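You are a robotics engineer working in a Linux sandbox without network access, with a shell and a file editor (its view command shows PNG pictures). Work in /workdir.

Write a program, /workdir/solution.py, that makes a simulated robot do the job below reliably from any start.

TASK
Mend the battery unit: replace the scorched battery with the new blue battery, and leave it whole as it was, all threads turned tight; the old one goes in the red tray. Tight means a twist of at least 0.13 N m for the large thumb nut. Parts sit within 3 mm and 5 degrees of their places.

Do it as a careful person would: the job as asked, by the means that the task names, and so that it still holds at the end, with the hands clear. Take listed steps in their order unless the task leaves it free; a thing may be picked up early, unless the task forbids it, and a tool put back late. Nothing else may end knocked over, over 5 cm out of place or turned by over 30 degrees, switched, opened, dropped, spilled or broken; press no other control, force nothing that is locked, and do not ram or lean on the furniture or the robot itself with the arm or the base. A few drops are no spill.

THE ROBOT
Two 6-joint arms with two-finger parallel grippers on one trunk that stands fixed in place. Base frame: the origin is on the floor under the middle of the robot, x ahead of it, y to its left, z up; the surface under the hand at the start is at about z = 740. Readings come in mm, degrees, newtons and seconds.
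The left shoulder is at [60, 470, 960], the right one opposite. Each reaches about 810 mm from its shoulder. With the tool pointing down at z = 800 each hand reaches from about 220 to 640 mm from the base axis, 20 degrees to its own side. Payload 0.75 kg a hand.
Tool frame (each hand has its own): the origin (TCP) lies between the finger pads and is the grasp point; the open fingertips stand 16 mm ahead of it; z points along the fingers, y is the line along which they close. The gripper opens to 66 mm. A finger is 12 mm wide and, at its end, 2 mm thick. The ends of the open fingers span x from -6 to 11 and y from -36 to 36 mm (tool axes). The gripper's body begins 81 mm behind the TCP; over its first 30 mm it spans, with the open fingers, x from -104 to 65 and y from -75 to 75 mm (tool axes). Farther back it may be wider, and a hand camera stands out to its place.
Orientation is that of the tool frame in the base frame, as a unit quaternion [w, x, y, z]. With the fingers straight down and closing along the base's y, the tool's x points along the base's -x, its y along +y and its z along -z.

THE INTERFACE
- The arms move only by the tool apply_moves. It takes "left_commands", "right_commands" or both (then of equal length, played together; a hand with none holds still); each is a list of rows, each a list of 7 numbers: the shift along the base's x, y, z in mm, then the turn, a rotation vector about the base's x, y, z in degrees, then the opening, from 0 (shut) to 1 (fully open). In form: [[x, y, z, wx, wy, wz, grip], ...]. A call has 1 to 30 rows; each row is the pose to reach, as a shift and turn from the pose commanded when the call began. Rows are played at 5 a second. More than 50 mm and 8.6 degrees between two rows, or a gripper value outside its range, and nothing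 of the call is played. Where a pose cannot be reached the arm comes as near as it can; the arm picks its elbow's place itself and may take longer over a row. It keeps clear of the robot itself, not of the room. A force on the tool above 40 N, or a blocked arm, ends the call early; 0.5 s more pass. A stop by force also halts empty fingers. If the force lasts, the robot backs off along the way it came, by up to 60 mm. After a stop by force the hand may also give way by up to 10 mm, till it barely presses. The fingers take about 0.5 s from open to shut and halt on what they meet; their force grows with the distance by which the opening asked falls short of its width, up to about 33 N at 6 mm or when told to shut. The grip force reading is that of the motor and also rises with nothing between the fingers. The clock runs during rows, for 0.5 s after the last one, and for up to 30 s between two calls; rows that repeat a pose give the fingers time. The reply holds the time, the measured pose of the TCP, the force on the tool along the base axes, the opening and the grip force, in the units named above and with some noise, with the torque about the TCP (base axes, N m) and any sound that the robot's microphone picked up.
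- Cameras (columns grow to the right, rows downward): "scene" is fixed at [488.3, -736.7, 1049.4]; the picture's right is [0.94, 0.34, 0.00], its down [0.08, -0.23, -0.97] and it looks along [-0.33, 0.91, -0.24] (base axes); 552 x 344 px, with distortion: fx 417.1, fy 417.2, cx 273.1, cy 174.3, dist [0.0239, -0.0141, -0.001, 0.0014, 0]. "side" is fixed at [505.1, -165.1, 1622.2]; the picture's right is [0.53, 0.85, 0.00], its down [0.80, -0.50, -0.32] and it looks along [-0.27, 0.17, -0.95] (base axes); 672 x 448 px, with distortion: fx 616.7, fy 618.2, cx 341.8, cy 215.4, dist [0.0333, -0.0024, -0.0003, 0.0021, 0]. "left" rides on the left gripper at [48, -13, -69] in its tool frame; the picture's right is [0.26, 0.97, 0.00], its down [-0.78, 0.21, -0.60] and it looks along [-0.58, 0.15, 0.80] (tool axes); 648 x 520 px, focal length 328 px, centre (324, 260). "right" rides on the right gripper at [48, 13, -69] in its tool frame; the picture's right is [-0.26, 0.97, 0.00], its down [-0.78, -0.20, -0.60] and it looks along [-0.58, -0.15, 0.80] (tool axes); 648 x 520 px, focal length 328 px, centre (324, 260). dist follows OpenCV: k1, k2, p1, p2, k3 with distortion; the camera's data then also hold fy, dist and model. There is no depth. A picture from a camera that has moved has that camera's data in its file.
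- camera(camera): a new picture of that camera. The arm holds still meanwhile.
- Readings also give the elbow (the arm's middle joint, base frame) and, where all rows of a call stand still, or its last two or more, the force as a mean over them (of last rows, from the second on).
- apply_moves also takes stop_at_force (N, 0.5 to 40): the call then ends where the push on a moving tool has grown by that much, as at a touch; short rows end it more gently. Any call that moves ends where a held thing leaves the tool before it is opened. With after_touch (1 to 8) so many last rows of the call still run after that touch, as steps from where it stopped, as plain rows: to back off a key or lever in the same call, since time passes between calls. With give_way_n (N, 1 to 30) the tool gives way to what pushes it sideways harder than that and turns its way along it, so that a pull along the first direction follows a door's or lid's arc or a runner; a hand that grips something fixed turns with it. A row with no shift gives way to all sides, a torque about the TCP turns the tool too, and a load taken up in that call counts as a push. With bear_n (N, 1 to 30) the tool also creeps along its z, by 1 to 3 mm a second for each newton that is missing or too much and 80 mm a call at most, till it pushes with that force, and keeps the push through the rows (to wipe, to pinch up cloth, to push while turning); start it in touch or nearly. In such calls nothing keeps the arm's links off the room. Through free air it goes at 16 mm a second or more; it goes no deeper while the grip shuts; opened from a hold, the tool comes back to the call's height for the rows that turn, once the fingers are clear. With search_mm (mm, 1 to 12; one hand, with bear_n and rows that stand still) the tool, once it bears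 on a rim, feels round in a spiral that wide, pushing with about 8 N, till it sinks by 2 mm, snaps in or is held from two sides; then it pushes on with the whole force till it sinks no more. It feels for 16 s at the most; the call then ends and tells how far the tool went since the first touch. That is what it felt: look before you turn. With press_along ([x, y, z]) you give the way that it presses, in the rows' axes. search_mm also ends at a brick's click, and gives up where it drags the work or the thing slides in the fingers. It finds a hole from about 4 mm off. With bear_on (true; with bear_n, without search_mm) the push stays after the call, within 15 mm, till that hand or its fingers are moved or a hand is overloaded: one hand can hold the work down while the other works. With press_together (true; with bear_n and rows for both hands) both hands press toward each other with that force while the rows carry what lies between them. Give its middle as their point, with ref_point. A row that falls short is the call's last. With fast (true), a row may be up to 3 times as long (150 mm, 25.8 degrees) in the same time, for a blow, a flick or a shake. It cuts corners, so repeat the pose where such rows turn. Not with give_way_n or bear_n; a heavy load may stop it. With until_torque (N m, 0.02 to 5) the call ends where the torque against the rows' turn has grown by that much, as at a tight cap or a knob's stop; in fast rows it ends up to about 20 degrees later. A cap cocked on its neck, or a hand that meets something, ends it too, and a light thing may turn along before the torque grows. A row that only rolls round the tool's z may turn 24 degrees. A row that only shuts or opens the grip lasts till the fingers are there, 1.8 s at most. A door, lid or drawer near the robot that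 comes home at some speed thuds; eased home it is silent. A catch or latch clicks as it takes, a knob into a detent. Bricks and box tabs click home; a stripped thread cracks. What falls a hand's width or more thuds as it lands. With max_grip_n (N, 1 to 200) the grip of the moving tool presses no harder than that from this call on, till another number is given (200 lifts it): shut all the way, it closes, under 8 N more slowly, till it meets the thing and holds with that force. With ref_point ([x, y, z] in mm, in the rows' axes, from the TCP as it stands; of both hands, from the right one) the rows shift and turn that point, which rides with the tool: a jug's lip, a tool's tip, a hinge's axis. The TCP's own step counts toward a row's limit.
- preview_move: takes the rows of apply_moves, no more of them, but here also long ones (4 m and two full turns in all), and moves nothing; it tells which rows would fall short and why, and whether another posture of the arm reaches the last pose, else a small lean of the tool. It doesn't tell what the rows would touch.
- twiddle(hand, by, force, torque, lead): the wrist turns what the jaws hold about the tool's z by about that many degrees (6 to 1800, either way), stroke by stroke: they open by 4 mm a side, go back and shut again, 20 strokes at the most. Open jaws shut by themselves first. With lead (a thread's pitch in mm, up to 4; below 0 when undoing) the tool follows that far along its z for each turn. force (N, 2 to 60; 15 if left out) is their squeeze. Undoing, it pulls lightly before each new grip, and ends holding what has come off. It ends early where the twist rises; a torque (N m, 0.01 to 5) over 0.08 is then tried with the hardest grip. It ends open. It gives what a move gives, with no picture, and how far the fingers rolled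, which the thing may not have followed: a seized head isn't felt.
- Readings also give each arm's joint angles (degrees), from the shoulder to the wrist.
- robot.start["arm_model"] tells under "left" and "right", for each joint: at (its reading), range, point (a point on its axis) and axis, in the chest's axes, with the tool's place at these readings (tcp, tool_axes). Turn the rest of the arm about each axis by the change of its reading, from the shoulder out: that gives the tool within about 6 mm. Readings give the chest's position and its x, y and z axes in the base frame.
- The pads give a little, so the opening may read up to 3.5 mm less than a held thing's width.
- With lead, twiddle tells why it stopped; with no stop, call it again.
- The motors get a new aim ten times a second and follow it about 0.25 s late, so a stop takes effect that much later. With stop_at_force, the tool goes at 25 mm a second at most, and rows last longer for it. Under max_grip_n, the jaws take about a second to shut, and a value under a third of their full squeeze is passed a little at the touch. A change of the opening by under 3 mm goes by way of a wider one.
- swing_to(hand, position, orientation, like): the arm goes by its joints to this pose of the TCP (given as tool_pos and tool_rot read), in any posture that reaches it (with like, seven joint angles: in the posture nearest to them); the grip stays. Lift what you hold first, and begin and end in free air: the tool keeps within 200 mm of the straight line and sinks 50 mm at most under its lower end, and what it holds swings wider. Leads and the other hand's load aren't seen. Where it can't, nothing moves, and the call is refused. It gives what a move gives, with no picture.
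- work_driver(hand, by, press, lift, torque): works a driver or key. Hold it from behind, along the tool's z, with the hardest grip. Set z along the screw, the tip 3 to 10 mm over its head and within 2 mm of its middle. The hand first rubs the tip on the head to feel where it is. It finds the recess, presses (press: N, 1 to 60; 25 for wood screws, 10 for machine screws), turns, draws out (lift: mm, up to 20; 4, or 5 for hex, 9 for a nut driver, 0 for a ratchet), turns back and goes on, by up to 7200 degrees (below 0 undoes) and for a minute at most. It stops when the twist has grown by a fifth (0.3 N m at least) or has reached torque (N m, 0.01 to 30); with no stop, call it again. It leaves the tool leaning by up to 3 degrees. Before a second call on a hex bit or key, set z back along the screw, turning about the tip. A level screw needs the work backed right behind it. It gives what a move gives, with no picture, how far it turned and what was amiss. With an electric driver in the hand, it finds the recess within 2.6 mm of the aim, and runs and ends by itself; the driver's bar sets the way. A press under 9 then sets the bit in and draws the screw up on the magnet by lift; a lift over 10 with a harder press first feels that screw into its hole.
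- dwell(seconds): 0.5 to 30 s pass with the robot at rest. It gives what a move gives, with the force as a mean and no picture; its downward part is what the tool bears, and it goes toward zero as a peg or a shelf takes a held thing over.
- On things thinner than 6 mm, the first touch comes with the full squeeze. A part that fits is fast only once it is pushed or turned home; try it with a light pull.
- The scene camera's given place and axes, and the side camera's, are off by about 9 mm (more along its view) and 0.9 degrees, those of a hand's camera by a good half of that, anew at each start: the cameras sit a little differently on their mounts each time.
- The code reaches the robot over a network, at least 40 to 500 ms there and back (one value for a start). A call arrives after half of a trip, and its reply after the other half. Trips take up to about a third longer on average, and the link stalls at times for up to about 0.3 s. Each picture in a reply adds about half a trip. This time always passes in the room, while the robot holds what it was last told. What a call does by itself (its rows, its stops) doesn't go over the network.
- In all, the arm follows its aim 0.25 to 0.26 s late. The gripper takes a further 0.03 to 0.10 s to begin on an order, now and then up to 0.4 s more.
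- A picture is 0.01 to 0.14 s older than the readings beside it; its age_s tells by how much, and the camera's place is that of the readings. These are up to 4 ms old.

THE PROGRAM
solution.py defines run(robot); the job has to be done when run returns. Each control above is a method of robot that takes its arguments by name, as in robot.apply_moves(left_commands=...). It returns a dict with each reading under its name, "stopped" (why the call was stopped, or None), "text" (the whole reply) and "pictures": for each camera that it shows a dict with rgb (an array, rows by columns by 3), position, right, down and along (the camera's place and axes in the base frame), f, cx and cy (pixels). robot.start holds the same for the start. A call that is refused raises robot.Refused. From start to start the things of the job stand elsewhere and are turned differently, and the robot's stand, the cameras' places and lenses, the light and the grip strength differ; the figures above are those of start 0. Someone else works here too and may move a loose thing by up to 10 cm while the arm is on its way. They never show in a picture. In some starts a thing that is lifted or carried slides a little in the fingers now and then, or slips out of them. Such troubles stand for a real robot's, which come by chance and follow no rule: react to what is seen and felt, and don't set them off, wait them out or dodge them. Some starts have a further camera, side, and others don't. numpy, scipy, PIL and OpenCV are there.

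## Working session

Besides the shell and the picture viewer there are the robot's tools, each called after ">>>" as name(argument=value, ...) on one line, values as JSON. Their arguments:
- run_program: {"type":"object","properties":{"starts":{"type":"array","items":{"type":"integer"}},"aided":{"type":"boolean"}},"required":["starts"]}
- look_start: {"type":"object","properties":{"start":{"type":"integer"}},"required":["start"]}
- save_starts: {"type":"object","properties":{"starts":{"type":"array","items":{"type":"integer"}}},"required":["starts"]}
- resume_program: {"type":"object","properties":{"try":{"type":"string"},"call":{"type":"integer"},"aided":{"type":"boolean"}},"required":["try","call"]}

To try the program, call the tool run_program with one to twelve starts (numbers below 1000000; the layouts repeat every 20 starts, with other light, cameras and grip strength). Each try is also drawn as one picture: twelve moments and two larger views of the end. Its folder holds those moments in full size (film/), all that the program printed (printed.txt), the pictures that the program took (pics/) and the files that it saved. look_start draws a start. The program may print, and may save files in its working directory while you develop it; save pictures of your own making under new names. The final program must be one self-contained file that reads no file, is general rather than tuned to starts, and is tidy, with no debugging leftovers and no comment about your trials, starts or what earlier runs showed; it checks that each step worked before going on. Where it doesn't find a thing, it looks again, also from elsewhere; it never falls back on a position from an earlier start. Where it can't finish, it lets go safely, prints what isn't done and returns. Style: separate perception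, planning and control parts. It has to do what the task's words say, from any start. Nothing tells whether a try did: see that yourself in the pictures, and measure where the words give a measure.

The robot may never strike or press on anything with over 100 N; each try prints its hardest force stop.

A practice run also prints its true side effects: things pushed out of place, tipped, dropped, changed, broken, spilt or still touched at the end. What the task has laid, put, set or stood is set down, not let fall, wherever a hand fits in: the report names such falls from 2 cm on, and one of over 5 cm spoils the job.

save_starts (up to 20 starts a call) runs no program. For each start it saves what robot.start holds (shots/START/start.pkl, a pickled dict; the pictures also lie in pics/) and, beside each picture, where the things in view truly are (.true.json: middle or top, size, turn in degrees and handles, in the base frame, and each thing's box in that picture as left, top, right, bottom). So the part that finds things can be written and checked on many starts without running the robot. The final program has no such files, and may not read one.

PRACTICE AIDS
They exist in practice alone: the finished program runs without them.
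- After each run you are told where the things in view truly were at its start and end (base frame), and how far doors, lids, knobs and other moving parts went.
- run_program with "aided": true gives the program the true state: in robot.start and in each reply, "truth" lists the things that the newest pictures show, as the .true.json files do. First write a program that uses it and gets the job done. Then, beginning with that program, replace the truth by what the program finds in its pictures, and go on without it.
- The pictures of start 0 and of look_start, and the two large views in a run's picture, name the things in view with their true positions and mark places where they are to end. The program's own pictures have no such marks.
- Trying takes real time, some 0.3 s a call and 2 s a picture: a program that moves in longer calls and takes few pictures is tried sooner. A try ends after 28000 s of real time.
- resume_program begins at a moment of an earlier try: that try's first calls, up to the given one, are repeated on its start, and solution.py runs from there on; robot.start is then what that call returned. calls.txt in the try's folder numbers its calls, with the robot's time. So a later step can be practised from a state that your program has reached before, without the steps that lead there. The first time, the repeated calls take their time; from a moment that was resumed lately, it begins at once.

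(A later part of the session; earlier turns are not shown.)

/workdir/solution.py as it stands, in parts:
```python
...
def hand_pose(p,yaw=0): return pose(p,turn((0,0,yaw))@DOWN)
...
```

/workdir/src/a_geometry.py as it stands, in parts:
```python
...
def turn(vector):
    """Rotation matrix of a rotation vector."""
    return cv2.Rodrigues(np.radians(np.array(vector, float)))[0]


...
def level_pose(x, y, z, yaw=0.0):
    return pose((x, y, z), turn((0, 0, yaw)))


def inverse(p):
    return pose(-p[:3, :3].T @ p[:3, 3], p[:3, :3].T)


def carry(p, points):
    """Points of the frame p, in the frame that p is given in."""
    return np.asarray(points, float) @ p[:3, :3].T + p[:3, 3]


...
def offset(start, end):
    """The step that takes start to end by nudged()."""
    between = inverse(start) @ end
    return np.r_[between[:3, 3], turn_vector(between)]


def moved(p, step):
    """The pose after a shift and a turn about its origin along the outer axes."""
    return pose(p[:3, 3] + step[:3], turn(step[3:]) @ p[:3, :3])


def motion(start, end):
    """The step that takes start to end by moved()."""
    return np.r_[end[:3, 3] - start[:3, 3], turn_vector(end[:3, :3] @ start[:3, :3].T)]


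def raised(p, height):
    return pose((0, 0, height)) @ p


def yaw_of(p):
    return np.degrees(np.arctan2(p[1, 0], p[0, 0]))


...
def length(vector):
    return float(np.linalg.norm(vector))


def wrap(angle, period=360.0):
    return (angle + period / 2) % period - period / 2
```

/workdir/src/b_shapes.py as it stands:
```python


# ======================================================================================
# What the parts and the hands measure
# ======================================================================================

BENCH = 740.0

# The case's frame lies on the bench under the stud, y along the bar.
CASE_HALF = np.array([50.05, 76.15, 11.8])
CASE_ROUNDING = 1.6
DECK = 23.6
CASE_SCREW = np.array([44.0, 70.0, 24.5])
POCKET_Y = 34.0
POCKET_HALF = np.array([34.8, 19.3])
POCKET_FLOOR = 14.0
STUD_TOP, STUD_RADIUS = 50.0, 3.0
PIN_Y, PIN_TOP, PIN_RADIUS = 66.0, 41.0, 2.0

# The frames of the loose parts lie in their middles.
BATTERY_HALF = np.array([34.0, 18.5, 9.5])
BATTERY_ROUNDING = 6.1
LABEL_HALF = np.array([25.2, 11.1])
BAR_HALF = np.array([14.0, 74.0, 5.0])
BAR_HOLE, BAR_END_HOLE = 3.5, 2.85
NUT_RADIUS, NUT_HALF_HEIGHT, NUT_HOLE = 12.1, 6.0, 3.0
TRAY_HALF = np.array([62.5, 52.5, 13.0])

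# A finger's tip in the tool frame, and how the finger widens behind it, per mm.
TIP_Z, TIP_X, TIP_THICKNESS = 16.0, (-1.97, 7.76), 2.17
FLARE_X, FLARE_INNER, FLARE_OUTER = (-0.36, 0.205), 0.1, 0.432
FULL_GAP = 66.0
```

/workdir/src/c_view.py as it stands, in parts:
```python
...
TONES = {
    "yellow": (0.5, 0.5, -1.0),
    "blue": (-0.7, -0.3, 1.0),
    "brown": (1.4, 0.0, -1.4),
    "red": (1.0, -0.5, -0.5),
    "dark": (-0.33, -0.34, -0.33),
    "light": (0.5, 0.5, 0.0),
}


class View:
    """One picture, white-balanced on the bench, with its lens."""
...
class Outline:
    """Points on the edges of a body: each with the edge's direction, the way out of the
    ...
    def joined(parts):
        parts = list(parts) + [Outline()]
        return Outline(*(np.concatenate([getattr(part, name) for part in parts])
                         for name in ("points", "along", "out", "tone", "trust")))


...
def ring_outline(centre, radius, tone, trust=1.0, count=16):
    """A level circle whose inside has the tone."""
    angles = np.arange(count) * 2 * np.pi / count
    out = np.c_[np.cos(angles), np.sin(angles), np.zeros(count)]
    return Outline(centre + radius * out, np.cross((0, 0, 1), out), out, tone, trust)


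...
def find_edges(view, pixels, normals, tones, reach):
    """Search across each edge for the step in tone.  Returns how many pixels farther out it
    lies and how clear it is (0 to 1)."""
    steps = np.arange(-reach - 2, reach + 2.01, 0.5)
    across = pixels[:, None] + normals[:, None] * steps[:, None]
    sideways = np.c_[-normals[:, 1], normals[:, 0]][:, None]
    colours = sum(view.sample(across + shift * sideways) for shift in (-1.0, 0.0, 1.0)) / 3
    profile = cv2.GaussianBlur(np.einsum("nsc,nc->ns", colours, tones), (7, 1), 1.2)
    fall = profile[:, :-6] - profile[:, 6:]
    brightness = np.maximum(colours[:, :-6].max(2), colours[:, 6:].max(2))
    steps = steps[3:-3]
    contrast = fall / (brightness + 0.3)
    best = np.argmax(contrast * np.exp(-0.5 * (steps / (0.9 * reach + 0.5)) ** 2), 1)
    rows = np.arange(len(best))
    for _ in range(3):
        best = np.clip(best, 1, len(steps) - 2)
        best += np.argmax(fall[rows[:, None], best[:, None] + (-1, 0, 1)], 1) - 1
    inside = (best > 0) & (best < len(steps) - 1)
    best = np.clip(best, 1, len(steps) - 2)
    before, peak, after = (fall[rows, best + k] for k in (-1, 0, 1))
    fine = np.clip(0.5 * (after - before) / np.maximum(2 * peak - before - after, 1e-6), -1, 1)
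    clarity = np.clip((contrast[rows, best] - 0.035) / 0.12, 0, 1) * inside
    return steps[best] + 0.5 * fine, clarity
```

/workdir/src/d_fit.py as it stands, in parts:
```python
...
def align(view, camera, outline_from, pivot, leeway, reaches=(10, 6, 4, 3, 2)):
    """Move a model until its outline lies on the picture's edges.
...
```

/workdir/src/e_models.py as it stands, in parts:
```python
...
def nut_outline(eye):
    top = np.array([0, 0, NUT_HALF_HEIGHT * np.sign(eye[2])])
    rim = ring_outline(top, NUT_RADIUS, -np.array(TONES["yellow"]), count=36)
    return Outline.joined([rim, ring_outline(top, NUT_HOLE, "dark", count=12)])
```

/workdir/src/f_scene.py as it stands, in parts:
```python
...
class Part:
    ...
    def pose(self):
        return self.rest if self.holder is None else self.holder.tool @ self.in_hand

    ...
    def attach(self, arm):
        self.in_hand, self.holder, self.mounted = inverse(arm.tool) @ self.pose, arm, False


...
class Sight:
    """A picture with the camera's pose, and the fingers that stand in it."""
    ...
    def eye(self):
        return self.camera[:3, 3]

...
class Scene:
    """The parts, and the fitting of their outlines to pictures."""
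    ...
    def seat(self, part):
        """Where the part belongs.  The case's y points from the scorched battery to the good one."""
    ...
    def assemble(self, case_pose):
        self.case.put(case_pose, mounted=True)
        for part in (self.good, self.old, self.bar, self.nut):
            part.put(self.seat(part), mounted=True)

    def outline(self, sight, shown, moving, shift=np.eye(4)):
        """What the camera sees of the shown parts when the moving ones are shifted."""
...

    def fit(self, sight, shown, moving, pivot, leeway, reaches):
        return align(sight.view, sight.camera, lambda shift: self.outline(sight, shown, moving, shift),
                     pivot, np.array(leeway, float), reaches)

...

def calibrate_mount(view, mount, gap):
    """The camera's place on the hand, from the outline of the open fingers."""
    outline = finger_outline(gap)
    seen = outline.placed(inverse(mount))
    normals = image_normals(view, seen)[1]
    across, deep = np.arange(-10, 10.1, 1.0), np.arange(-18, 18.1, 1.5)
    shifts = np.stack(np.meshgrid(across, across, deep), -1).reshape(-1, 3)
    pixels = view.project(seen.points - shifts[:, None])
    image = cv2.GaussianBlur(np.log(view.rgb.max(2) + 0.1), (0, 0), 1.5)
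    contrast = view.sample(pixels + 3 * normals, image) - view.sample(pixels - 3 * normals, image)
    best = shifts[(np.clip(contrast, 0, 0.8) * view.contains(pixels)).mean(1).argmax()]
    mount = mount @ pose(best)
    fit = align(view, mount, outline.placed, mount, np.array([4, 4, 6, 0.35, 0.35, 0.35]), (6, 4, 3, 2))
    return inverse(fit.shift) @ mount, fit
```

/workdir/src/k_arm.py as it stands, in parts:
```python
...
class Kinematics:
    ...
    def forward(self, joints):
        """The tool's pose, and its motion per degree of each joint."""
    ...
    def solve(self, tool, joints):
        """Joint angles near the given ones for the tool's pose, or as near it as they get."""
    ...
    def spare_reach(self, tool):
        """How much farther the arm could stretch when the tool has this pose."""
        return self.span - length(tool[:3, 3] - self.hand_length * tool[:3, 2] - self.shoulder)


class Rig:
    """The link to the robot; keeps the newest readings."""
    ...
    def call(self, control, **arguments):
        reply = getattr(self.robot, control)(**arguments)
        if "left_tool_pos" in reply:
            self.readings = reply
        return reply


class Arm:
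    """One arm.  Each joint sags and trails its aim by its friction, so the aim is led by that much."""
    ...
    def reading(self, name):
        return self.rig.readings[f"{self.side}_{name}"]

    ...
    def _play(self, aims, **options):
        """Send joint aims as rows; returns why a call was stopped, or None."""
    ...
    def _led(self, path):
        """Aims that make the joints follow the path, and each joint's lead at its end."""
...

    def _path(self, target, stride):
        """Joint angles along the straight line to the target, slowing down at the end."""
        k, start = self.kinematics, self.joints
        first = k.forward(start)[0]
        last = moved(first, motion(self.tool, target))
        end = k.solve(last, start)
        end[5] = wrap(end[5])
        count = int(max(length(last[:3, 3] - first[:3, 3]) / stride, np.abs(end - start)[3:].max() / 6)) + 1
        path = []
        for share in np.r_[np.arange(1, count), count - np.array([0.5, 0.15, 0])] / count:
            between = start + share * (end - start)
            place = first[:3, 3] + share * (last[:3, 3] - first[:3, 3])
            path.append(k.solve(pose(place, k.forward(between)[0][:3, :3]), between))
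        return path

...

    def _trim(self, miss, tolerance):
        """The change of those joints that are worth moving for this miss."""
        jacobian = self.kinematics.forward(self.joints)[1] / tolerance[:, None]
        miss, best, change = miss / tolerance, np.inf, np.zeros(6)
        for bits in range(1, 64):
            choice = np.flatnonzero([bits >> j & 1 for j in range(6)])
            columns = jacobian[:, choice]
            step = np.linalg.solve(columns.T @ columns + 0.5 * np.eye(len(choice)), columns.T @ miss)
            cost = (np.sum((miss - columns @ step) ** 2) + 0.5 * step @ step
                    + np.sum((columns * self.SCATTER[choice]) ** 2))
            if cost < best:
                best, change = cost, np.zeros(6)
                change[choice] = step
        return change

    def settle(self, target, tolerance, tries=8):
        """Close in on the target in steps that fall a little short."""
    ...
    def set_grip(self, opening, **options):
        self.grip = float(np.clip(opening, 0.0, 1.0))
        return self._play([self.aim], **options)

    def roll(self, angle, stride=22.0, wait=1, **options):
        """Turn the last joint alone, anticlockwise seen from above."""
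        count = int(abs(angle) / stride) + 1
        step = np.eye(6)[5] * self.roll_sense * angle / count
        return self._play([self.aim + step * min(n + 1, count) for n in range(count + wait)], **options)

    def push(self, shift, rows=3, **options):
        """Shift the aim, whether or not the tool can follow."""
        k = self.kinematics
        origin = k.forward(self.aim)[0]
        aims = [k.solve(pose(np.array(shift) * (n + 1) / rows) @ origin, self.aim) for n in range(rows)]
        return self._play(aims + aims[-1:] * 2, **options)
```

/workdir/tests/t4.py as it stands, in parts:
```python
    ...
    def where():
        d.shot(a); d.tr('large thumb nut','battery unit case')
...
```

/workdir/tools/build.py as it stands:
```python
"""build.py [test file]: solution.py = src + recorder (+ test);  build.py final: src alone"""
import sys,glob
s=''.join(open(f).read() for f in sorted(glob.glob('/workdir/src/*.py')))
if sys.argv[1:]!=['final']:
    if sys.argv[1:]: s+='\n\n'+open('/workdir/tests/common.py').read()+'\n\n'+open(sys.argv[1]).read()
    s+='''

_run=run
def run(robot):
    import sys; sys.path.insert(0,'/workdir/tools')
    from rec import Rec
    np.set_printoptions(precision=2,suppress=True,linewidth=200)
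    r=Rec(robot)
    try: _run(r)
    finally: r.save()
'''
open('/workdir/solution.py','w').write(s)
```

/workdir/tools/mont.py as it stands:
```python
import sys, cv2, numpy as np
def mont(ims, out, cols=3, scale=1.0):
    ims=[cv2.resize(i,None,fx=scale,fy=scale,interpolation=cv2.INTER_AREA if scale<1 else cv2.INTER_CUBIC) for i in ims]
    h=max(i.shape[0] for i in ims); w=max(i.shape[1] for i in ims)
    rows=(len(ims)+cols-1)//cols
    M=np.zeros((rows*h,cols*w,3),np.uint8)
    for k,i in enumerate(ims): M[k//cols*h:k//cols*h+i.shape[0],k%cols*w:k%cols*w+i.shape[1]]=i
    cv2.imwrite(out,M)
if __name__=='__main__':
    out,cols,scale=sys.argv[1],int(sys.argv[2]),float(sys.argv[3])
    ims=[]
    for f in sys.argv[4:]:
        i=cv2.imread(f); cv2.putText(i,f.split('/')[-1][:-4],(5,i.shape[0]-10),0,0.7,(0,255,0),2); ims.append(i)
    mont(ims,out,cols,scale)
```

```bash
cd /workdir && python3 - <<'E'
import re
p='src/a_geometry.py'; s=open(p).read()
s=s.replace('''def inverse(p):''','''def hand_pose(position, yaw=0.0):
    """The tool pointing straight down; at yaw 0 it closes along y with its camera toward -x."""
    return pose(position, turn((0, 0, yaw)) @ np.diag([-1.0, 1.0, -1.0]))


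def inverse(p):''')
open(p,'w').write(s)

p='src/b_shapes.py'; s=open(p).read()
s=s.replace('''NUT_RADIUS, NUT_HALF_HEIGHT, NUT_HOLE = 12.1, 6.0, 3.0
''','''NUT_RADIUS, NUT_HALF_HEIGHT, NUT_HOLE = 12.1, 6.0, 3.0
THREAD_PITCH, THREAD_LENGTH = 0.8, 5.0
''')
open(p,'w').write(s)

p='src/k_arm.py'; s=open(p).read()
a=s.index('    def _path(self'); b=s.index('    def _trim(')
s=s[:a]+'''    def posture(self, target):
        """Joint angles with which the tool truly has the target pose."""
        k, start = self.kinematics, self.joints
        joints = k.solve(moved(k.forward(start)[0], motion(self.tool, target)), start)
        joints[5] = wrap(joints[5])
        return joints

    def _path(self, targets, stride):
        """Joint angles along straight lines through the targets, slowing down at the end."""
        k, start, path = self.kinematics, self.joints, []
        for target in targets:
            end = self.posture(target)
            first, last = k.forward(start)[0][:3, 3], k.forward(end)[0][:3, 3]
            count = int(max(length(last - first) / stride, np.abs(end - start)[3:].max() / 6)) + 1
            finish = (0.5, 0.15, 0.0) if target is targets[-1] else (0.0,)
            for share in np.r_[np.arange(1, count), count - np.array(finish)] / count:
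                between = start + share * (end - start)
                path.append(k.solve(pose(first + share * (last - first), k.forward(between)[0][:3, :3]), between))
            start = end
        return path

    def swing(self, position):
        """Go to a pose in free air by the robot's own means, which makes the commanded pose known."""
        self.rig.call("swing_to", hand=self.side, position=list(map(float, position)),
                      orientation=[0.0, 0.0, 1.0, 0.0], like=self.reading("joint angles"))
        self.aim = self.kinematics.solve(hand_pose(position), self.joints)
        self.lead = np.clip(self.aim - self.joints - self.sag, -self.TRAIL, self.TRAIL)

    def travel(self, *targets, stride=25.0, wait=3, touching=False):
        """Move in straight lines; returns why the move was stopped, or None."""
        start = self.joints
        aims, lead = self._led(self._path(targets, stride))
        stopped = self._play(aims + aims[-1:] * wait)
        if not stopped:
            went = np.abs(self.joints - start) > 0.4
            self.lead = np.where(went, lead, self.lead)
            if wait >= 3 and not touching:
                self.sag += 0.25 * went * np.clip(self.aim - self.joints - self.lead - self.sag, -1, 1)
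        return stopped

'''+s[b:]
a=s.index('    def push(self')
s=s[:a]+'''    def _bearing(self, shift):
        """The aim with which the tool would rest this far from where it is held now."""
        k = self.kinematics
        return k.solve(pose(shift) @ k.forward(self.joints)[0], self.joints) + self.sag

    def bear(self, depth):
        """Let the arm go slack but for a downward push; it gives about a newton per mm."""
        return self._play([self._bearing((0, 0, -depth))] * 3)

    def stir(self, radius, depth, rounds=2):
        """Bear down while the aim circles ever wider, so that what sits on a rim slides in."""
        shares = np.arange(1, 8 * rounds + 1) / (8 * rounds)
        angles = 2 * np.pi * rounds * shares
        spiral = np.c_[np.cos(angles), np.sin(angles)] * (radius * (0.4 + 0.6 * shares))[:, None]
        return self._play([self._bearing((x, y, -depth)) for x, y in np.r_[spiral, np.zeros((3, 2))]])
'''
open(p,'w').write(s)

p='src/f_scene.py'; s=open(p).read()
a=s.index('    def fit(self, sight'); b=s.index('def calibrate_mount')
s=s[:a]+'''    def group(self, part):
        """The part with all that is mounted on it."""
        return [other for other in self.parts if other.mounted] if part is self.case else [part]

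    def fit(self, sight, part, guess, leeway, reaches):
        """The part's pose by its outline near the guess, and how well it fits."""
        group, start = self.group(part), guess @ inverse(part.pose)
        pivot = guess @ pose((0, 0, DECK)) if part is self.case else guess
        fit = align(sight.view, sight.camera, lambda shift: self.outline(sight, group, group, shift @ start),
                    pivot, np.array(leeway, float), reaches)
        return fit.shift @ guess, fit

    def move(self, part, p):
        shift = p @ inverse(part.pose)
        for member in self.group(part):
            member.rest = shift @ member.rest

    def adopt(self, sight, part, seen):
        """Take over a part's pose as seen.  It lies level at a known height, so what the picture
        says against that is put down to the arm's readings."""
        arm = sight.arm
        level = level_pose(seen[0, 3], seen[1, 3], part.pose[2, 3], yaw_of(seen))
        tool = level @ inverse(seen) @ arm.tool
        back = pose((*(arm.tool[:2, 3] - tool[:2, 3]), 0.0))
        arm.error = motion(arm.read_pose, back @ tool)
        sight.camera = arm.tool @ arm.mount
        self.move(part, back @ level)


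'''+s[b:]
open(p,'w').write(s)
E
cat > src/l_skills.py <<'E'


# ======================================================================================
# Control: picking up, setting down and fitting in
# ======================================================================================

class Trouble(Exception):
    """A step did not work out."""


def note(*a):
    print(*a)


class Hands:
    COARSE, FINE = (24, 16, 12, 8, 6, 4, 3, 2), (12, 8, 6, 4, 3, 2)

    def __init__(self, rig, scene):
        self.rig, self.scene = rig, scene

    def held(self, arm):
        return next((part for part in self.scene.parts if part.holder is arm), None)

    def look(self, arm):
        view = View(self.rig.call("camera", camera=arm.side)["pictures"][arm.side])
        return Sight(view, arm.tool @ arm.mount, arm)

    def track(self, sight, part, wide=False):
        scene = self.scene
        tilt = 0.3 if part is scene.nut else 3 if wide else 1.5
        seen, fit = scene.fit(sight, part, part.pose, (10, 10, 4, tilt, tilt, 5), self.COARSE if wide else self.FINE)
        note('  track', part.name, round(fit.support, 2), fit.points, offset(part.pose, seen))
        if fit.support > 0.5:
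            scene.adopt(sight, part, seen)
        return fit

    def track_held(self, sight):
        part = self.held(sight.arm)
        seen, fit = self.scene.fit(sight, part, part.pose, (3, 3, 3, 3, 3, 3), self.FINE)
        part.in_hand = inverse(sight.arm.tool) @ seen
        note('  held', part.name, round(fit.support, 2), fit.points, offset(part.pose @ inverse(fit.shift @ np.eye(4)) @ np.eye(4), part.pose)[:0], offset(hand_pose((0, 0, 0)), part.in_hand)[:3], part.in_hand[:3, 3], 'tilt', part.pose[:2, 2] * 57.3)
        return fit
E
cat > tests/common.py <<'E'
import pickle,os
class Dev:
    def __init__(s,robot):
        s.robot=robot; s.rig=Rig(robot); s.A={h:Arm(s.rig,h) for h in ('left','right')}; s.scene=Scene(); s.H=Hands(s.rig,s.scene); s.x={}
    def truth(s,name):
        for n,k,r in s.robot.log[::-1]:
            t=[t for t in r.get('truth') or [] if t['name']==name and 'centre' in t]
            if t: return t
    def tr(s,*names):
        print('    truth',[(t['centre'],t['yaw'],t['tilt']) for n in names for t in s.truth(n)])
    def st(s,a,tag=''):
        r=s.rig.readings
        print('   ',tag,'pos',carry(inverse(s.scene.case.pose),a.tool[:3,3]),'roll %.0f'%a.roll_angle,'lead',(a.aim-a.joints)[[1,2,5]],'F',a.reading('wrist_force'),'gap',a.gap,(r['stopped'] or '')[:90],[l for l in r['text'].split('\n') if 'sound' in l or 'heard' in l] or '')
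    def save(s,tag):
        S=dict(x=s.x,start=s.robot.start,arms={h:{k:getattr(a,k) for k in ('mount','error','sag','lead','aim','grip')} for h,a in s.A.items()},
            parts=[(p.rest,p.holder and p.holder.side,p.in_hand,p.mounted) for p in s.scene.parts])
        pickle.dump(S,open('snap_%s.pkl'%tag,'wb')); print('SNAP',tag,'call',len(s.robot.log)-1)
    @staticmethod
    def load(robot,f):
        S=pickle.load(open(f,'rb')); now=robot.start; robot.start=S['start']; s=Dev(robot); s.rig.readings=now; s.x=S['x']
        for h,d in S['arms'].items():
            for k,v in d.items(): setattr(s.A[h],k,v)
        for p,(rest,h,ih,m) in zip(s.scene.parts,S['parts']): p.rest,p.holder,p.in_hand,p.mounted=rest,s.A.get(h),ih,m
        return s
E
cat > tests/t7.py <<'E'
def run(robot):
    d=Dev(robot); sc=d.scene; H=d.H
    c=d.truth('battery unit case')[0]['centre']; sc.assemble(level_pose(c[0],c[1],BENCH))
    n=sc.nut.pose[:3,3]
    h=max(d.A,key=lambda h:d.A[h].kinematics.spare_reach(hand_pose(n))); a=d.A[h]; o=d.A['left' if h=='right' else 'right']; d.x['h']=h
    for b in (o,a):
        b.swing((320,280*(1 if b.side=='left' else -1),1000)); b.mount,f=calibrate_mount(H.look(b).view,b.mount,b.gap); print(f.support)
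    a.travel(hand_pose(n+(-20,0,110))); H.track(H.look(a),sc.case,True)
    a.grip=44/66
    yaw=-205 if h=='left' else -25
    a.travel(hand_pose(n+(0,0,28),yaw)); turned=0
    for i in range(12):
        s=H.look(a); H.track(s,sc.case); seen,f=sc.fit(s,sc.nut,sc.nut.pose,(.3,.3,2,.3,.3,.01),(6,4,3,2))
        rise=offset(sc.seat(sc.nut),seen); sc.nut.rest=raised(sc.seat(sc.nut),rise[2])
        print('nut',round(f.support,2),rise[2],turned/360)
        n=sc.nut.pose[:3,3]
        t=hand_pose(n+(0,0,13),yaw)
        a.travel(t,stride=5); a.settle(t,(1.2,1,2,1.2,1.2,3),4); d.st(a,'at')
        a.set_grip(0,max_grip_n=200); a.bear(2)
        turned+=168-a.roll_angle; a.roll(168-a.roll_angle); d.st(a,'rolled')
        if turned>6.3*360: break
        a.set_grip(44/66)
        a.travel(hand_pose(n+(0,0,25),yaw_of(a.tool)+180),stride=8,wait=1)
        a.roll(-(wrap(yaw_of(a.tool)+180-yaw-180)+180))
    sc.nut.attach(a); a.travel(raised(a.tool,14),stride=4); d.st(a,'lifted'); s=H.look(a); H.track(s,sc.case); H.track_held(s); d.tr('large thumb nut','battery unit case')
    d.save('nutoff')
    def put(part,p,yaw):
        T=hand_pose((0,0,0),yaw); t=pose(p-(T@part.in_hand)[:3,3],T[:3,:3])
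        a.travel(pose((t[0,3],t[1,3],a.tool[2,3]),t[:3,:3])); s=H.look(a); H.track_held(s)
        a.travel(raised(t,6),stride=10); d.st(a,'low'); a.travel(raised(t,-3),stride=3,touching=True); d.st(a,'down'); 
        q=part.pose; part.put(level_pose(q[0,3],q[1,3],p[2],yaw_of(q))); a.set_grip((a.gap+14)/66); d.st(a,'open')
        a.travel(raised(t,45),stride=8); H.track(H.look(a),part)
    C=sc.case.pose
    put(sc.nut,carry(C,(-90,105,6)),0); d.tr('large thumb nut')
    a.travel(raised(a.tool,30)); a.grip=42/66
    g=hand_pose((0,0,12.5),-90 if h=='left' else 90)@pose((-3,0,0))
    a.travel(raised(sc.bar.pose@g,40)); H.track(H.look(a),sc.case); t=sc.bar.pose@g
    a.travel(t,stride=6); a.settle(t,(1,1,1.5,1,1,1)); d.st(a,'at bar'); a.set_grip(0); d.st(a,'shut'); sc.bar.attach(a)
    a.travel(raised(a.tool,28),stride=3); d.st(a,'lifted'); s=H.look(a); H.track(s,sc.case); H.track_held(s); d.tr('yellow clamp bar','battery unit case')
    d.save('baroff')
    put(sc.bar,carry(C,(-95,0,5)),-90 if h=='left' else 90); d.tr('yellow clamp bar')
    a.travel(raised(a.tool,60)); H.track(H.look(a),sc.case)
    d.save('parked')
E
python3 tools/build.py tests/t7.py
```

```text
(no output)
```

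>>> run_program(starts=[0], aided=true)

```text
start 0: the program ran to its end; ended at 210 s after 104 calls; force stops 0; side effects: none; picture: runs/016_start0/film.png
truly, at the start (base frame, mm): blue battery middle [415.0, 44.0, 763.0], turned -90.0 degrees; blue battery middle [423.0, 148.0, 749.0], turned -24.0 degrees; yellow clamp bar middle [415.0, 10.0, 778.0], turned -90.0 degrees; large thumb nut middle [415.0, 10.0, 789.0], turned -90.0 degrees; scorched battery middle [415.0, -24.0, 763.0], turned -90.0 degrees; red tray top [347.0, -196.0, 744.0], turned -94.0 degrees; battery unit case middle [415.0, 10.0, 765.0], turned -90.0 degrees; insulating tape middle [545.0, 90.0, 749.0], turned -90.0 degrees; small screw middle [599.0, 179.0, 756.0], turned 70.0 degrees; small screw middle [611.0, 222.0, 756.0], turned -24.0 degrees; steel parts dish middle [620.0, 200.0, 761.0], turned -90.0 degrees; small screw middle [631.0, 190.0, 756.0], turned 23.0 degrees; red tray middle [347.0, -196.0, 753.0], turned -94.0 degrees; tester's TEST key middle [574.0, 357.0, 764.0], slid to -0.0 (shut 0.0, open 2.0); cell tester's contact clip middle [565.0, 383.0, 770.0], turned to -0.0 degrees (shut 0.0, open 100.0); cell tester middle [595.0, 380.0, 754.0], turned -96.0 degrees
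truly, at the end (base frame, mm): blue battery middle [414.0, 45.0, 763.0], turned -90.0 degrees; blue battery middle [423.0, 148.0, 749.0], turned -24.0 degrees; yellow clamp bar middle [321.0, 9.0, 745.0], turned -93.0 degrees; large thumb nut middle [318.0, 110.0, 746.0], turned 156.0 degrees; scorched battery middle [414.0, -23.0, 763.0], turned -90.0 degrees; red tray top [347.0, -196.0, 744.0], turned -94.0 degrees; battery unit case middle [414.0, 11.0, 765.0], turned -90.0 degrees; red tray middle [347.0, -196.0, 753.0], turned -94.0 degrees; insulating tape middle [545.0, 90.0, 749.0], turned -90.0 degrees; red lead middle [365.0, -410.0, 743.0]; red plug middle [451.0, -360.0, 746.0], turned -90.0 degrees; red plug middle [451.0, -460.0, 746.0], turned -90.0 degrees; parts bin middle [640.0, -50.0, 802.0], turned -90.0 degrees; small screw middle [599.0, 179.0, 756.0], turned 70.0 degrees; white plug middle [451.0, -512.0, 746.0], turned -90.0 degrees; steel parts dish middle [620.0, 200.0, 761.0], turned -90.0 degrees
truly, parts that move: tester's TEST key slides from 0 (shut) to 2 (open) mm: -0 at the start, -0 to -0 on the way, -0 at the end; cell tester's contact clip turns from 0 (shut) to 100 (open) degrees: -0 at the start, -0 to -0 on the way, -0 at the end
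ll -153 lead [-1.01 -0.05 -0.04] F [4.2, -6.6, 1.6] gap 44.3  
    rolled pos [ 0.56  0.57 64.47] roll 168 lead [-1.29 -0.47  0.24] F [4.0, -3.6, 0.8] gap 21.3  
  track case 0.95 390 [ 0.17  0.64 -0.12  0.12 -0.02  0.27]
nut 0.69 3.6360444952634907 6.238888888888889
    at pos [-0.57  0.56 65.  ] roll -153 lead [-0.27 -0.87  0.1 ] F [-3.4, 4.1, 1.4] gap 44.3  
    rolled pos [ 0.23  0.52 64.9 ] roll 168 lead [-1.18 -0.86  0.44] F [-3.4, 4.5, -0.3] gap 21.3  
    lifted pos [ 1.07 -0.53 78.6 ] roll 168 lead [-2.33 -0.69 -0.11] F [-0.5, -0.6, -7.0] gap 21.3  
  track case 0.98 268 [ 0.19  0.02  0.17 -0.17  0.03  0.  ]
  held thumb nut 0.47 16 [] [ -0.41   0.02 -11.82] [ 0.41  0.02 11.82] tilt [ 0.   -0.35]
    truth [([415.0, 9.0, 808.0], -89.0, 0), ([414.0, 11.0, 765.0], -90.0, 0)]
SNAP nutoff call 75
  held thumb nut 0.18 6 [] [ -0.54  -0.2  -11.56] [ 0.54 -0.2  11.56] tilt [-1.62 -0.43]
    low pos [-88.68 103.57  25.94] roll 54 lead [-0.2  -0.08 -0.26] F [1.1, -2.0, 3.5] gap 21.3  
    down pos [-89.26 104.    16.84] roll 54 lead [-0.3  -0.03 -0.26] F [1.7, -1.9, 7.1] gap 21.3  
    open pos [-88.98 103.49  16.64] roll 54 lead [-0.3  -0.03 -0.16] F [1.4, -3.4, 6.6] gap 35.5  
  track thumb nut 0.25 12 [-0.37 -0.44  0.02 -0.    0.   -0.  ]
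    truth [([318.0, 110.0, 746.0], 156.0, 0)]
  track case 0.97 365 [ 0.36 -0.85  0.14  0.14 -0.15 -0.01]
    at bar pos [ 0.09 -3.59 51.3 ] roll -34 lead [-2.12 -0.55 -0.18] F [11.9, -17.3, -3.5] gap 42.2  
    shut pos [ 0.29 -3.6  51.7 ] roll -34 lead [-2.12 -0.55 -0.18] F [6.9, -9.3, -0.5] gap 27.4  
    lifted pos [ 0.92 -4.84 79.7 ] roll -34 lead [-2.04 -0.81 -0.15] F [-1.8, 2.4, -5.9] gap 27.4  
  track case 0.98 125 [-0.08 -0.01 -0.03 -0.02  0.01 -0.  ]
  held clamp bar 0.92 127 [] [ -2.44   0.13 -13.65] [ 2.44  0.13 13.65] tilt [ 0.1  -0.15]
    truth [([415.0, 10.0, 806.0], -90.0, 0), ([414.0, 11.0, 765.0], -90.0, 0)]
SNAP baroff call 95
  held clamp bar 0.94 130 [] [ -2.39   0.17 -13.7 ] [ 2.39  0.17 13.7 ] tilt [-0.27 -0.28]
    low pos [-94.12  -0.26  24.23] roll -30 lead [-0.51 -0.1   0.16] F [-1.3, 1.0, 2.3] gap 27.4  
    down pos [-93.65  -0.79  20.23] roll -30 lead [ 0.08 -0.34  0.16] F [-5.6, 10.8, 10.8] gap 27.4  
    open pos [-94.     0.03  16.93] roll -30 lead [-0.32 -0.24  0.16] F [-3.3, 9.1, 7.0] gap 41.2  
  track clamp bar 0.96 155 [ 0.23  0.56 -0.73  0.33 -0.03  0.12]
    truth [([321.0, 9.0, 745.0], -93.0, 0)]
  track case 0.98 327 [ 0.21  4.26  0.64 -0.48  0.1  -0.16]
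SNAP parked call 104
```

```bash
cd /workdir && ls runs/016_start0; grep -E "^nut|rolled| at " runs/016_start0/printed.txt | cut -c1-120; python3 tools/mont.py view/a.jpg 3 1 $(ls runs/016_start0/pics/*.png | tail -8 | sed -n '1,3p;5,7p')
```

```text
calls.txt
film
film.png
log.pkl
pics
printed.txt
snap_baroff.pkl
snap_nutoff.pkl
snap_parked.pkl
solution.py
nut 0.75 -0.5039008674140177 0.0
    at pos [-0.53  0.84 59.61] roll -153 lead [-0.8  -0.21 -0.13] F [-12.7, 16.2, 0.4] gap 44.1  
    rolled pos [ 0.34  0.09 60.11] roll 168 lead [-1.11 -0.61  0.44] F [-12.9, 17.8, -4.6] gap 21.3  
nut 0.77 -0.22184583874206965 0.8913888888888888
    at pos [ 0.31 -0.05 62.59] roll -153 lead [-0.31 -0.68  0.  ] F [-7.4, 8.4, 1.4] gap 44.3  
    rolled pos [ 0.28  1.35 62.19] roll 168 lead [-1.17 -0.59  0.34] F [5.4, -5.8, 2.4] gap 21.3  
nut 0.73 0.4593690303896665 1.7830555555555554
    at pos [-0.06  0.03 63.62] roll -153 lead [-0.43 -0.57 -0.01] F [-5.7, 7.9, 2.0] gap 44.3  
    rolled pos [ 0.45  0.2  64.12] roll 168 lead [-1.14 -0.64  0.44] F [-6.2, 8.2, -0.6] gap 21.3  
nut 0.69 0.9973654128085627 2.674444444444444
    at pos [ 0.92 -0.6  64.08] roll -153 lead [-0.92 -0.11 -0.19] F [-10.9, 16.0, 1.9] gap 44.3  
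    rolled pos [ 0.9  -1.   64.88] roll 168 lead [-1.16 -0.64  0.44] F [-2.6, 2.9, -0.1] gap 21.3  
nut 0.73 2.0576658615044607 3.565833333333333
    at pos [-0.62  0.07 65.  ] roll -153 lead [-0.53 -0.42 -0.02] F [-6.3, 7.2, 2.4] gap 44.3  
    rolled pos [ 0.11  0.73 65.6 ] roll 168 lead [-1.36 -0.44  0.24] F [-4.6, 6.4, 0.7] gap 21.3  
nut 0.69 2.735322026183553 4.457222222222222
    at pos [-1.1  -0.52 66.  ] roll -153 lead [-0.4  -0.66 -0.24] F [-2.4, 3.2, 2.9] gap 44.3  
    rolled pos [ 0.54  0.3  66.5 ] roll 168 lead [-1.13 -0.67  0.34] F [-3.2, 4.0, 0.4] gap 21.3  
nut 0.73 3.3947230834144193 5.347777777777777
    at pos [-0.17  0.01 63.97] roll -153 lead [-1.01 -0.05 -0.04] F [4.2, -6.6, 1.6] gap 44.3  
    rolled pos [ 0.56  0.57 64.47] roll 168 lead [-1.29 -0.47  0.24] F [4.0, -3.6, 0.8] gap 21.3  
nut 0.69 3.6360444952634907 6.238888888888889
    at pos [-0.57  0.56 65.  ] roll -153 lead [-0.27 -0.87  0.1 ] F [-3.4, 4.1, 1.4] gap 44.3  
    rolled pos [ 0.23  0.52 64.9 ] roll 168 lead [-1.18 -0.86  0.44] F [-3.4, 4.5, -0.3] gap 21.3  
    at bar pos [ 0.09 -3.59 51.3 ] roll -34 lead [-2.12 -0.55 -0.18] F [11.9, -17.3, -3.5] gap 42.2  
```

View /workdir/view/a.jpg

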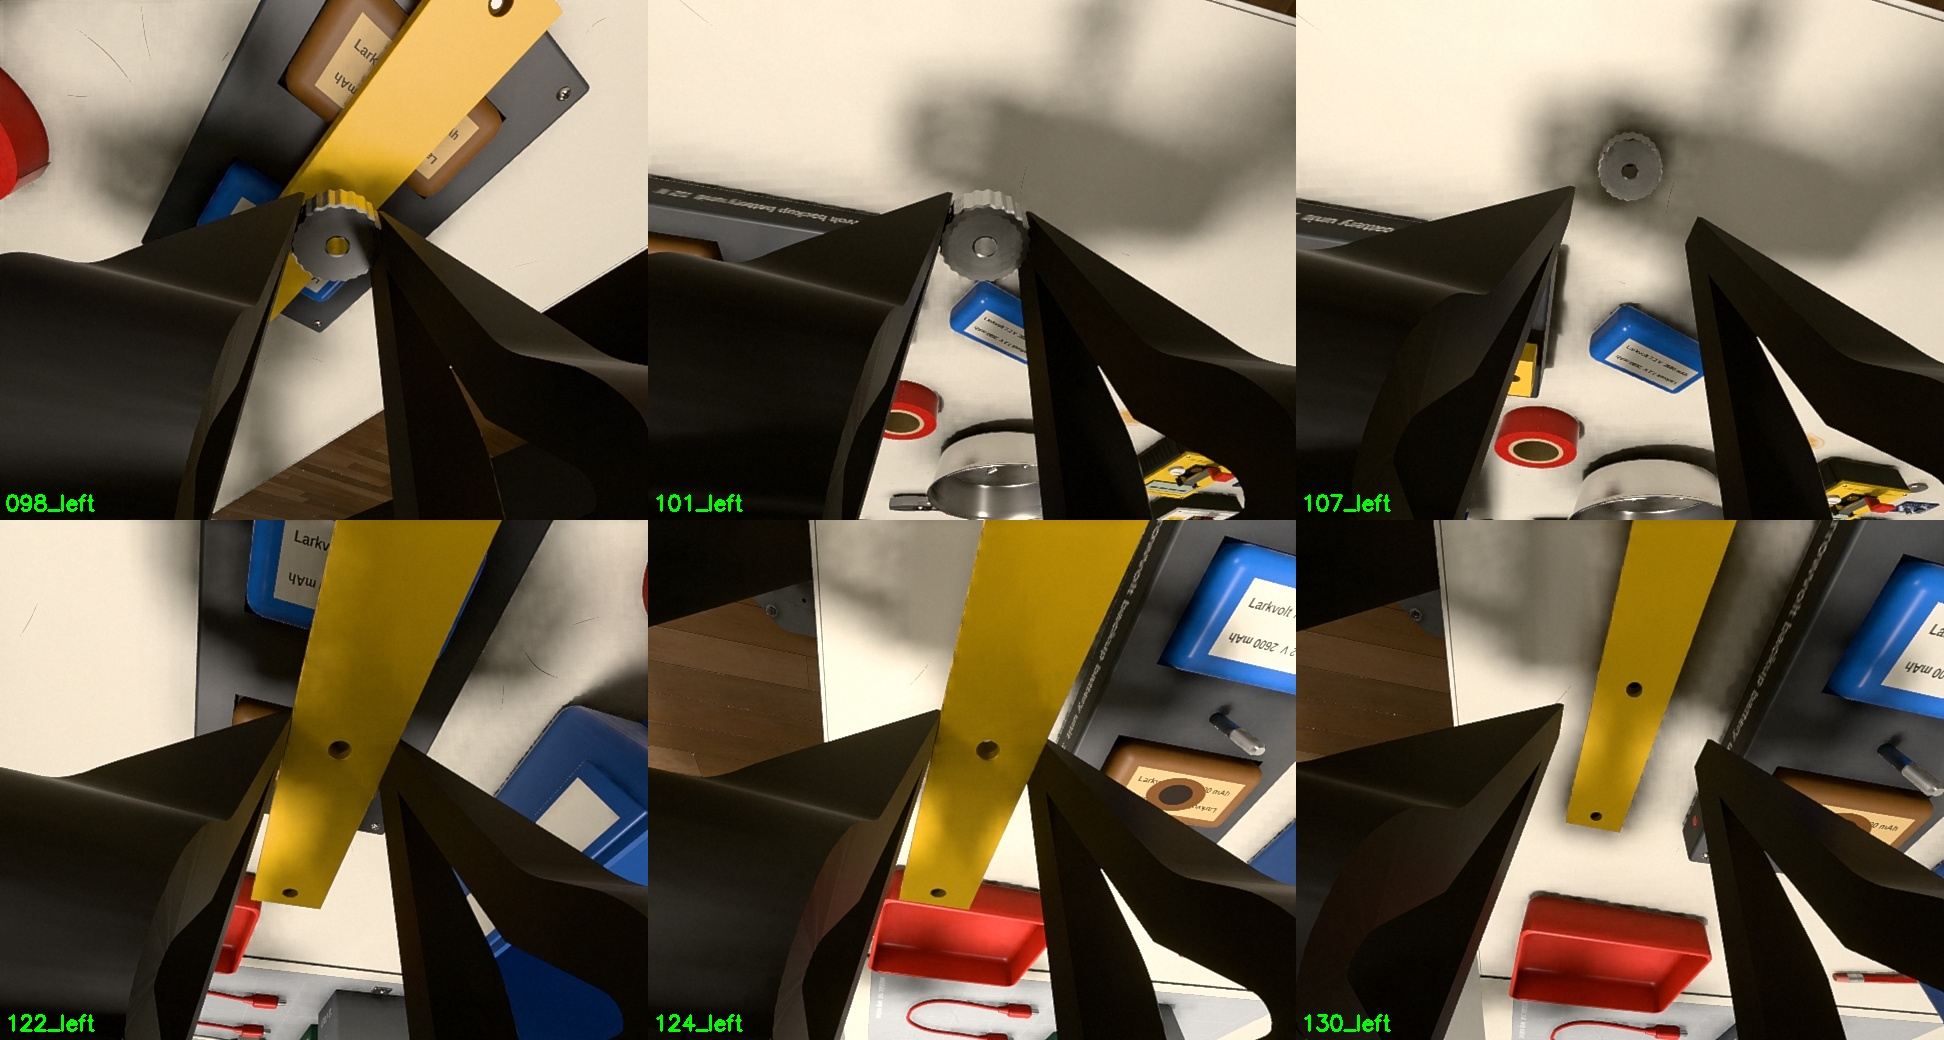

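```bash
cd /workdir && python3 - <<'E'
p='src/c_view.py'; s=open(p).read()
s=s.replace('''    "light": (0.5, 0.5, 0.0),
}''','''    "light": (0.5, 0.5, 0.0),
    "metal": (0.0, 0.0, 0.0),    # mirrors what is around it: any step in colour counts
}''')
old=s[s.index('    profile = cv2.GaussianBlur(np.einsum'):s.index('    brightness = np.maximum(colours')]
s=s.replace(old,'''    smooth = cv2.GaussianBlur(colours, (7, 1), 1.2)
    change = smooth[:, :-6] - smooth[:, 6:]
    fall = np.where(tones.any(1)[:, None], np.einsum("nsc,nc->ns", change, tones),
                    0.7 * np.linalg.norm(change, axis=2))
''')
open(p,'w').write(s)
p='src/e_models.py'; s=open(p).read()
s=s.replace('''    rim = ring_outline(top, NUT_RADIUS, -np.array(TONES["yellow"]), count=36)
    return Outline.joined([rim, ring_outline(top, NUT_HOLE, "dark", count=12)])''','''    return Outline.joined([ring_outline(top, NUT_RADIUS, "metal", count=48),
                           ring_outline(top, NUT_HOLE, "metal", count=16)])''')
open(p,'w').write(s)
E
cat > tests/t8.py <<'E'
def run(robot):
    d=Dev.load(robot,'/workdir/runs/016_start0/snap_parked.pkl'); sc=d.scene; H=d.H; L,R=d.A['left'],d.A['right']
    def grab(a,part,g,op,ref=None,press=0):
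        a.grip=op/66; t=part.pose@g
        a.travel(pose((t[0,3],t[1,3],max(a.tool[2,3],t[2,3]+45)),t[:3,:3]),raised(t,45)); H.track(H.look(a),ref or part,True); t=part.pose@g
        a.travel(raised(t,18),stride=10); H.track(H.look(a),ref or part); t=part.pose@g
        a.travel(t,stride=5); a.settle(t,(1,1,1.5,1,1,1),3); d.st(a,'at'); print('     miss',motion(t,a.tool))
        if press: a.bear(press); d.st(a,'bear')
        a.set_grip(0,max_grip_n=200); d.st(a,'shut'); part.attach(a)
    def lift(a,h):
        a.travel(raised(a.tool,h),stride=4); d.st(a,'lifted'); s=H.look(a); H.track_held(s); return s
    def fit_in(a,part,seat,entry,over=3):
        t=lambda h: raised(seat(),h)@inverse(part.in_hand)
        a.travel(pose((*t(0)[:2,3],a.tool[2,3]),t(0)[:3,:3]),t(entry+12)); s=H.look(a); H.track(s,sc.case,True); H.track_held(s)
        a.travel(t(entry+4),stride=4); a.settle(t(entry+4),(.6,.6,2,.8,.8,.4),4); s=H.look(a); H.track(s,sc.case); H.track_held(s)
        print('     off',offset(seat(),part.pose))
        a.settle(t(entry+3),(.4,.4,2,.8,.8,.3),4); print('     off',offset(seat(),part.pose))
        a.travel(t(entry-3),stride=2,touching=True); print('     entered',offset(seat(),part.pose)); d.st(a)
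        if offset(seat(),part.pose)[2]>entry-1.5:
            a.stir(2.5,5); print('     stirred',offset(seat(),part.pose)); d.st(a)
        if offset(seat(),part.pose)[2]<entry-1.5:
            a.travel(t(-over),stride=3,touching=True); print('     home',offset(seat(),part.pose)); d.st(a)
    L.travel(hand_pose((320,280,900)))
    g=hand_pose((0,0,16),180)@pose((-19,0,0))
    R.travel(hand_pose((380,-100,950),180))
    grab(R,sc.old,g,46,sc.case,3); lift(R,35); d.tr('scorched battery','battery unit case')
    seat=lambda: sc.seat(sc.old)
    fit_in(R,sc.old,seat,9.6); sc.old.put(sc.seat(sc.old),True); R.set_grip(46/66); R.travel(raised(R.tool,50),stride=8); H.track(H.look(R),sc.case); d.tr('scorched battery','battery unit case')
    R.travel(hand_pose((320,-280,900),180)); a=L
    g=hand_pose((0,0,12.5),-90)@pose((-3,0,0)); sc.bar.put(sc.bar.pose@level_pose(0,0,0,wrap(yaw_of(sc.bar.pose),180)-yaw_of(sc.bar.pose)))
    grab(a,sc.bar,g,42); lift(a,62); d.save('bar')
    fit_in(a,sc.bar,lambda: sc.seat(sc.bar),17); sc.bar.put(sc.seat(sc.bar),True); a.set_grip(42/66); a.travel(raised(a.tool,40),stride=8); H.track(H.look(a),sc.case); d.tr('yellow clamp bar','battery unit case')
    sc.nut.put(pose(sc.nut.pose[:3,3]))
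    grab(a,sc.nut,hand_pose((0,0,13),90),40); lift(a,62); d.save('nut')
    fit_in(a,sc.nut,lambda: pose(sc.seat(sc.nut)[:3,3]+(0,0,4.5)),2.5); H.look(a); d.tr('large thumb nut','battery unit case')
    a.bear(4)
    for k in range(3): a.roll(-100); d.st(a,'roll'); H.look(a); d.tr('large thumb nut','battery unit case')
    d.save('started')
E
python3 tools/build.py tests/t8.py
```

```text
(no output)
```

>>> resume_program(try="016_start0", call=104, aided=true)

```text
start 0: the program ran to its end; ended at 358 s after 77 calls; force stops 0; side effects: bu nut is still touched; picture: runs/017_start0/film.png
truly, at the start (base frame, mm): blue battery middle [415.0, 44.0, 763.0], turned -90.0 degrees; blue battery middle [423.0, 148.0, 749.0], turned -24.0 degrees; yellow clamp bar middle [415.0, 10.0, 778.0], turned -90.0 degrees; large thumb nut middle [415.0, 10.0, 789.0], turned -90.0 degrees; scorched battery middle [415.0, -24.0, 763.0], turned -90.0 degrees; red tray top [347.0, -196.0, 744.0], turned -94.0 degrees; battery unit case middle [415.0, 10.0, 765.0], turned -90.0 degrees; insulating tape middle [545.0, 90.0, 749.0], turned -90.0 degrees; small screw middle [599.0, 179.0, 756.0], turned 70.0 degrees; small screw middle [611.0, 222.0, 756.0], turned -24.0 degrees; steel parts dish middle [620.0, 200.0, 761.0], turned -90.0 degrees; small screw middle [631.0, 190.0, 756.0], turned 23.0 degrees; red tray middle [347.0, -196.0, 753.0], turned -94.0 degrees; tester's TEST key middle [574.0, 357.0, 764.0], slid to -0.0 (shut 0.0, open 2.0); cell tester's contact clip middle [565.0, 383.0, 770.0], turned to -0.0 degrees (shut 0.0, open 100.0); cell tester middle [595.0, 380.0, 754.0], turned -96.0 degrees
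truly, at the end (base frame, mm): blue battery middle [414.0, 45.0, 763.0], turned -90.0 degrees; blue battery middle [423.0, 148.0, 749.0], turned -24.0 degrees; yellow clamp bar middle [414.0, 12.0, 778.0], turned -90.0 degrees; large thumb nut middle [416.0, 20.0, 795.0], turned -145.0 degrees; scorched battery middle [414.0, -22.0, 763.0], turned -89.0 degrees; red tray top [347.0, -196.0, 744.0], turned -94.0 degrees; battery unit case middle [414.0, 11.0, 765.0], turned -90.0 degrees; insulating tape middle [545.0, 90.0, 749.0], turned -90.0 degrees; red tray middle [347.0, -196.0, 753.0], turned -94.0 degrees; red lead middle [365.0, -410.0, 743.0]; parts bin middle [640.0, -50.0, 802.0], turned -90.0 degrees; small screw middle [599.0, 179.0, 756.0], turned 70.0 degrees; steel parts dish middle [620.0, 200.0, 761.0], turned -90.0 degrees; small screw middle [631.0, 190.0, 756.0], turned 23.0 degrees; small screw middle [611.0, 222.0, 756.0], turned -24.0 degrees; pencil middle [635.0, -195.0, 744.0], turned 8.0 degrees
truly, parts that move: tester's TEST key slides from 0 (shut) to 2 (open) mm: -0 at the start, -0 to -0 on the way, -0 at the end; cell tester's contact clip turns from 0 (shut) to 100 (open) degrees: -0 at the start, -0 to -0 on the way, -0 at the end
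amp bar 0.94 129 [] [ -2.11   0.12 -11.99] [ 2.11  0.12 11.99] tilt [0.32 0.25]
     off [-0.74  1.01 20.55 -0.23  0.34 -0.12]
     off [ 0.26 -0.67 22.43 -0.81 -0.06 -0.12]
     entered [-1.06 -0.1  10.96  0.16  0.13 -0.19]
     pos [-1.25 -2.27 60.94] roll -34 lead [-0.6  -0.58  0.16] F [-12.0, 16.2, 0.5] gap 27.4  
     home [-0.75 -0.39 -0.55 -0.23 -0.02  0.13]
     pos [-0.96 -2.49 49.44] roll -34 lead [ 0.25 -0.78 -0.11] F [8.3, -10.4, 11.3] gap 27.4  
  track case 0.96 357 [ 0.39  0.39 -0.17  0.11 -0.5   0.1 ]
    truth [([414.0, 12.0, 778.0], -90.0, 0), ([414.0, 11.0, 765.0], -90.0, 0)]
  track thumb nut 0.81 52 [-1.3   0.56 -0.66  0.    0.01  0.  ]
  track thumb nut 0.72 46 [-0.32  1.35 -1.89 -0.    0.    0.  ]
    at pos [-91.05 106.55  19.48] roll 144 lead [-0.13 -0.34  0.47] F [1.9, -2.8, 3.3] gap 39.7  
     miss [ 0.35 -0.52  0.48 -0.4  -0.04 -0.11]
    shut pos [-97.08 106.2   19.38] roll 144 lead [-0.13 -0.34  0.37] F [-5.7, 6.0, 10.1] gap 21.5  
    lifted pos [-95.99 105.93  81.28] roll 144 lead [-1.95 -0.69  0.17] F [0.5, -1.3, -7.1] gap 21.3  
  held thumb nut 0.17 7 [] [  0.32  -7.8  -13.81] [-0.32 -7.8  13.81] tilt [ 0.52 -0.24]
SNAP nut call 57
  track case 0.85 221 [-0.66  1.56  3.07 -0.36  0.11  0.05]
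  held thumb nut 0.26 10 [] [ -0.12  -8.62 -13.61] [ 0.12 -8.62 13.61] tilt [ 0.89 -0.96]
  track case 0.83 220 [ 0.04  0.2  -0.06  0.01  0.09 -0.  ]
  held thumb nut 0.29 11 [] [ -0.34  -8.5  -12.5 ] [ 0.34 -8.5  12.5 ] tilt [ 1.01 -0.58]
     off [-0.26 -0.88  7.69  0.58  1.01  0.1 ]
     off [-0.68  0.68  6.27  1.03  1.1  -0.15]
     entered [ 0.72 -1.23 -0.28  0.1   0.16 -0.22]
     pos [-8.15  0.01 65.45] roll 142 lead [-2.6   0.66  0.3 ] F [12.6, -16.2, -3.2] gap 21.3  
     home [ 0.26 -1.17 -1.35 -0.14 -0.01 -0.13]
     pos [-8.64  0.14 64.35] roll 142 lead [-2.13  0.07  0.25] F [13.1, -17.0, -3.1] gap 21.3  
    truth [([405.0, 12.0, 795.0], 155.0, 2), ([414.0, 11.0, 765.0], -90.0, 0)]
    roll pos [-9.72 -1.2  63.65] roll 42 lead [-0.79 -0.8  -0.26] F [1.0, -2.2, 0.9] gap 21.3  
    truth [([404.0, 11.0, 794.0], 55.0, 2), ([414.0, 11.0, 765.0], -90.0, 0)]
    roll pos [-6.12  5.5  63.55] roll -57 lead [-0.69 -0.9  -0.46] F [-7.2, 11.2, 2.9] gap 21.3  
    truth [([407.0, 18.0, 794.0], -45.0, 4), ([414.0, 11.0, 765.0], -90.0, 0)]
    roll pos [ 2.48  7.1  64.35] roll -157 lead [-0.69 -0.7  -0.56] F [4.8, -1.3, 1.0] gap 21.3  
    truth [([416.0, 20.0, 795.0], -145.0, 3), ([414.0, 11.0, 765.0], -90.0, 0)]
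SNAP started call 77
```

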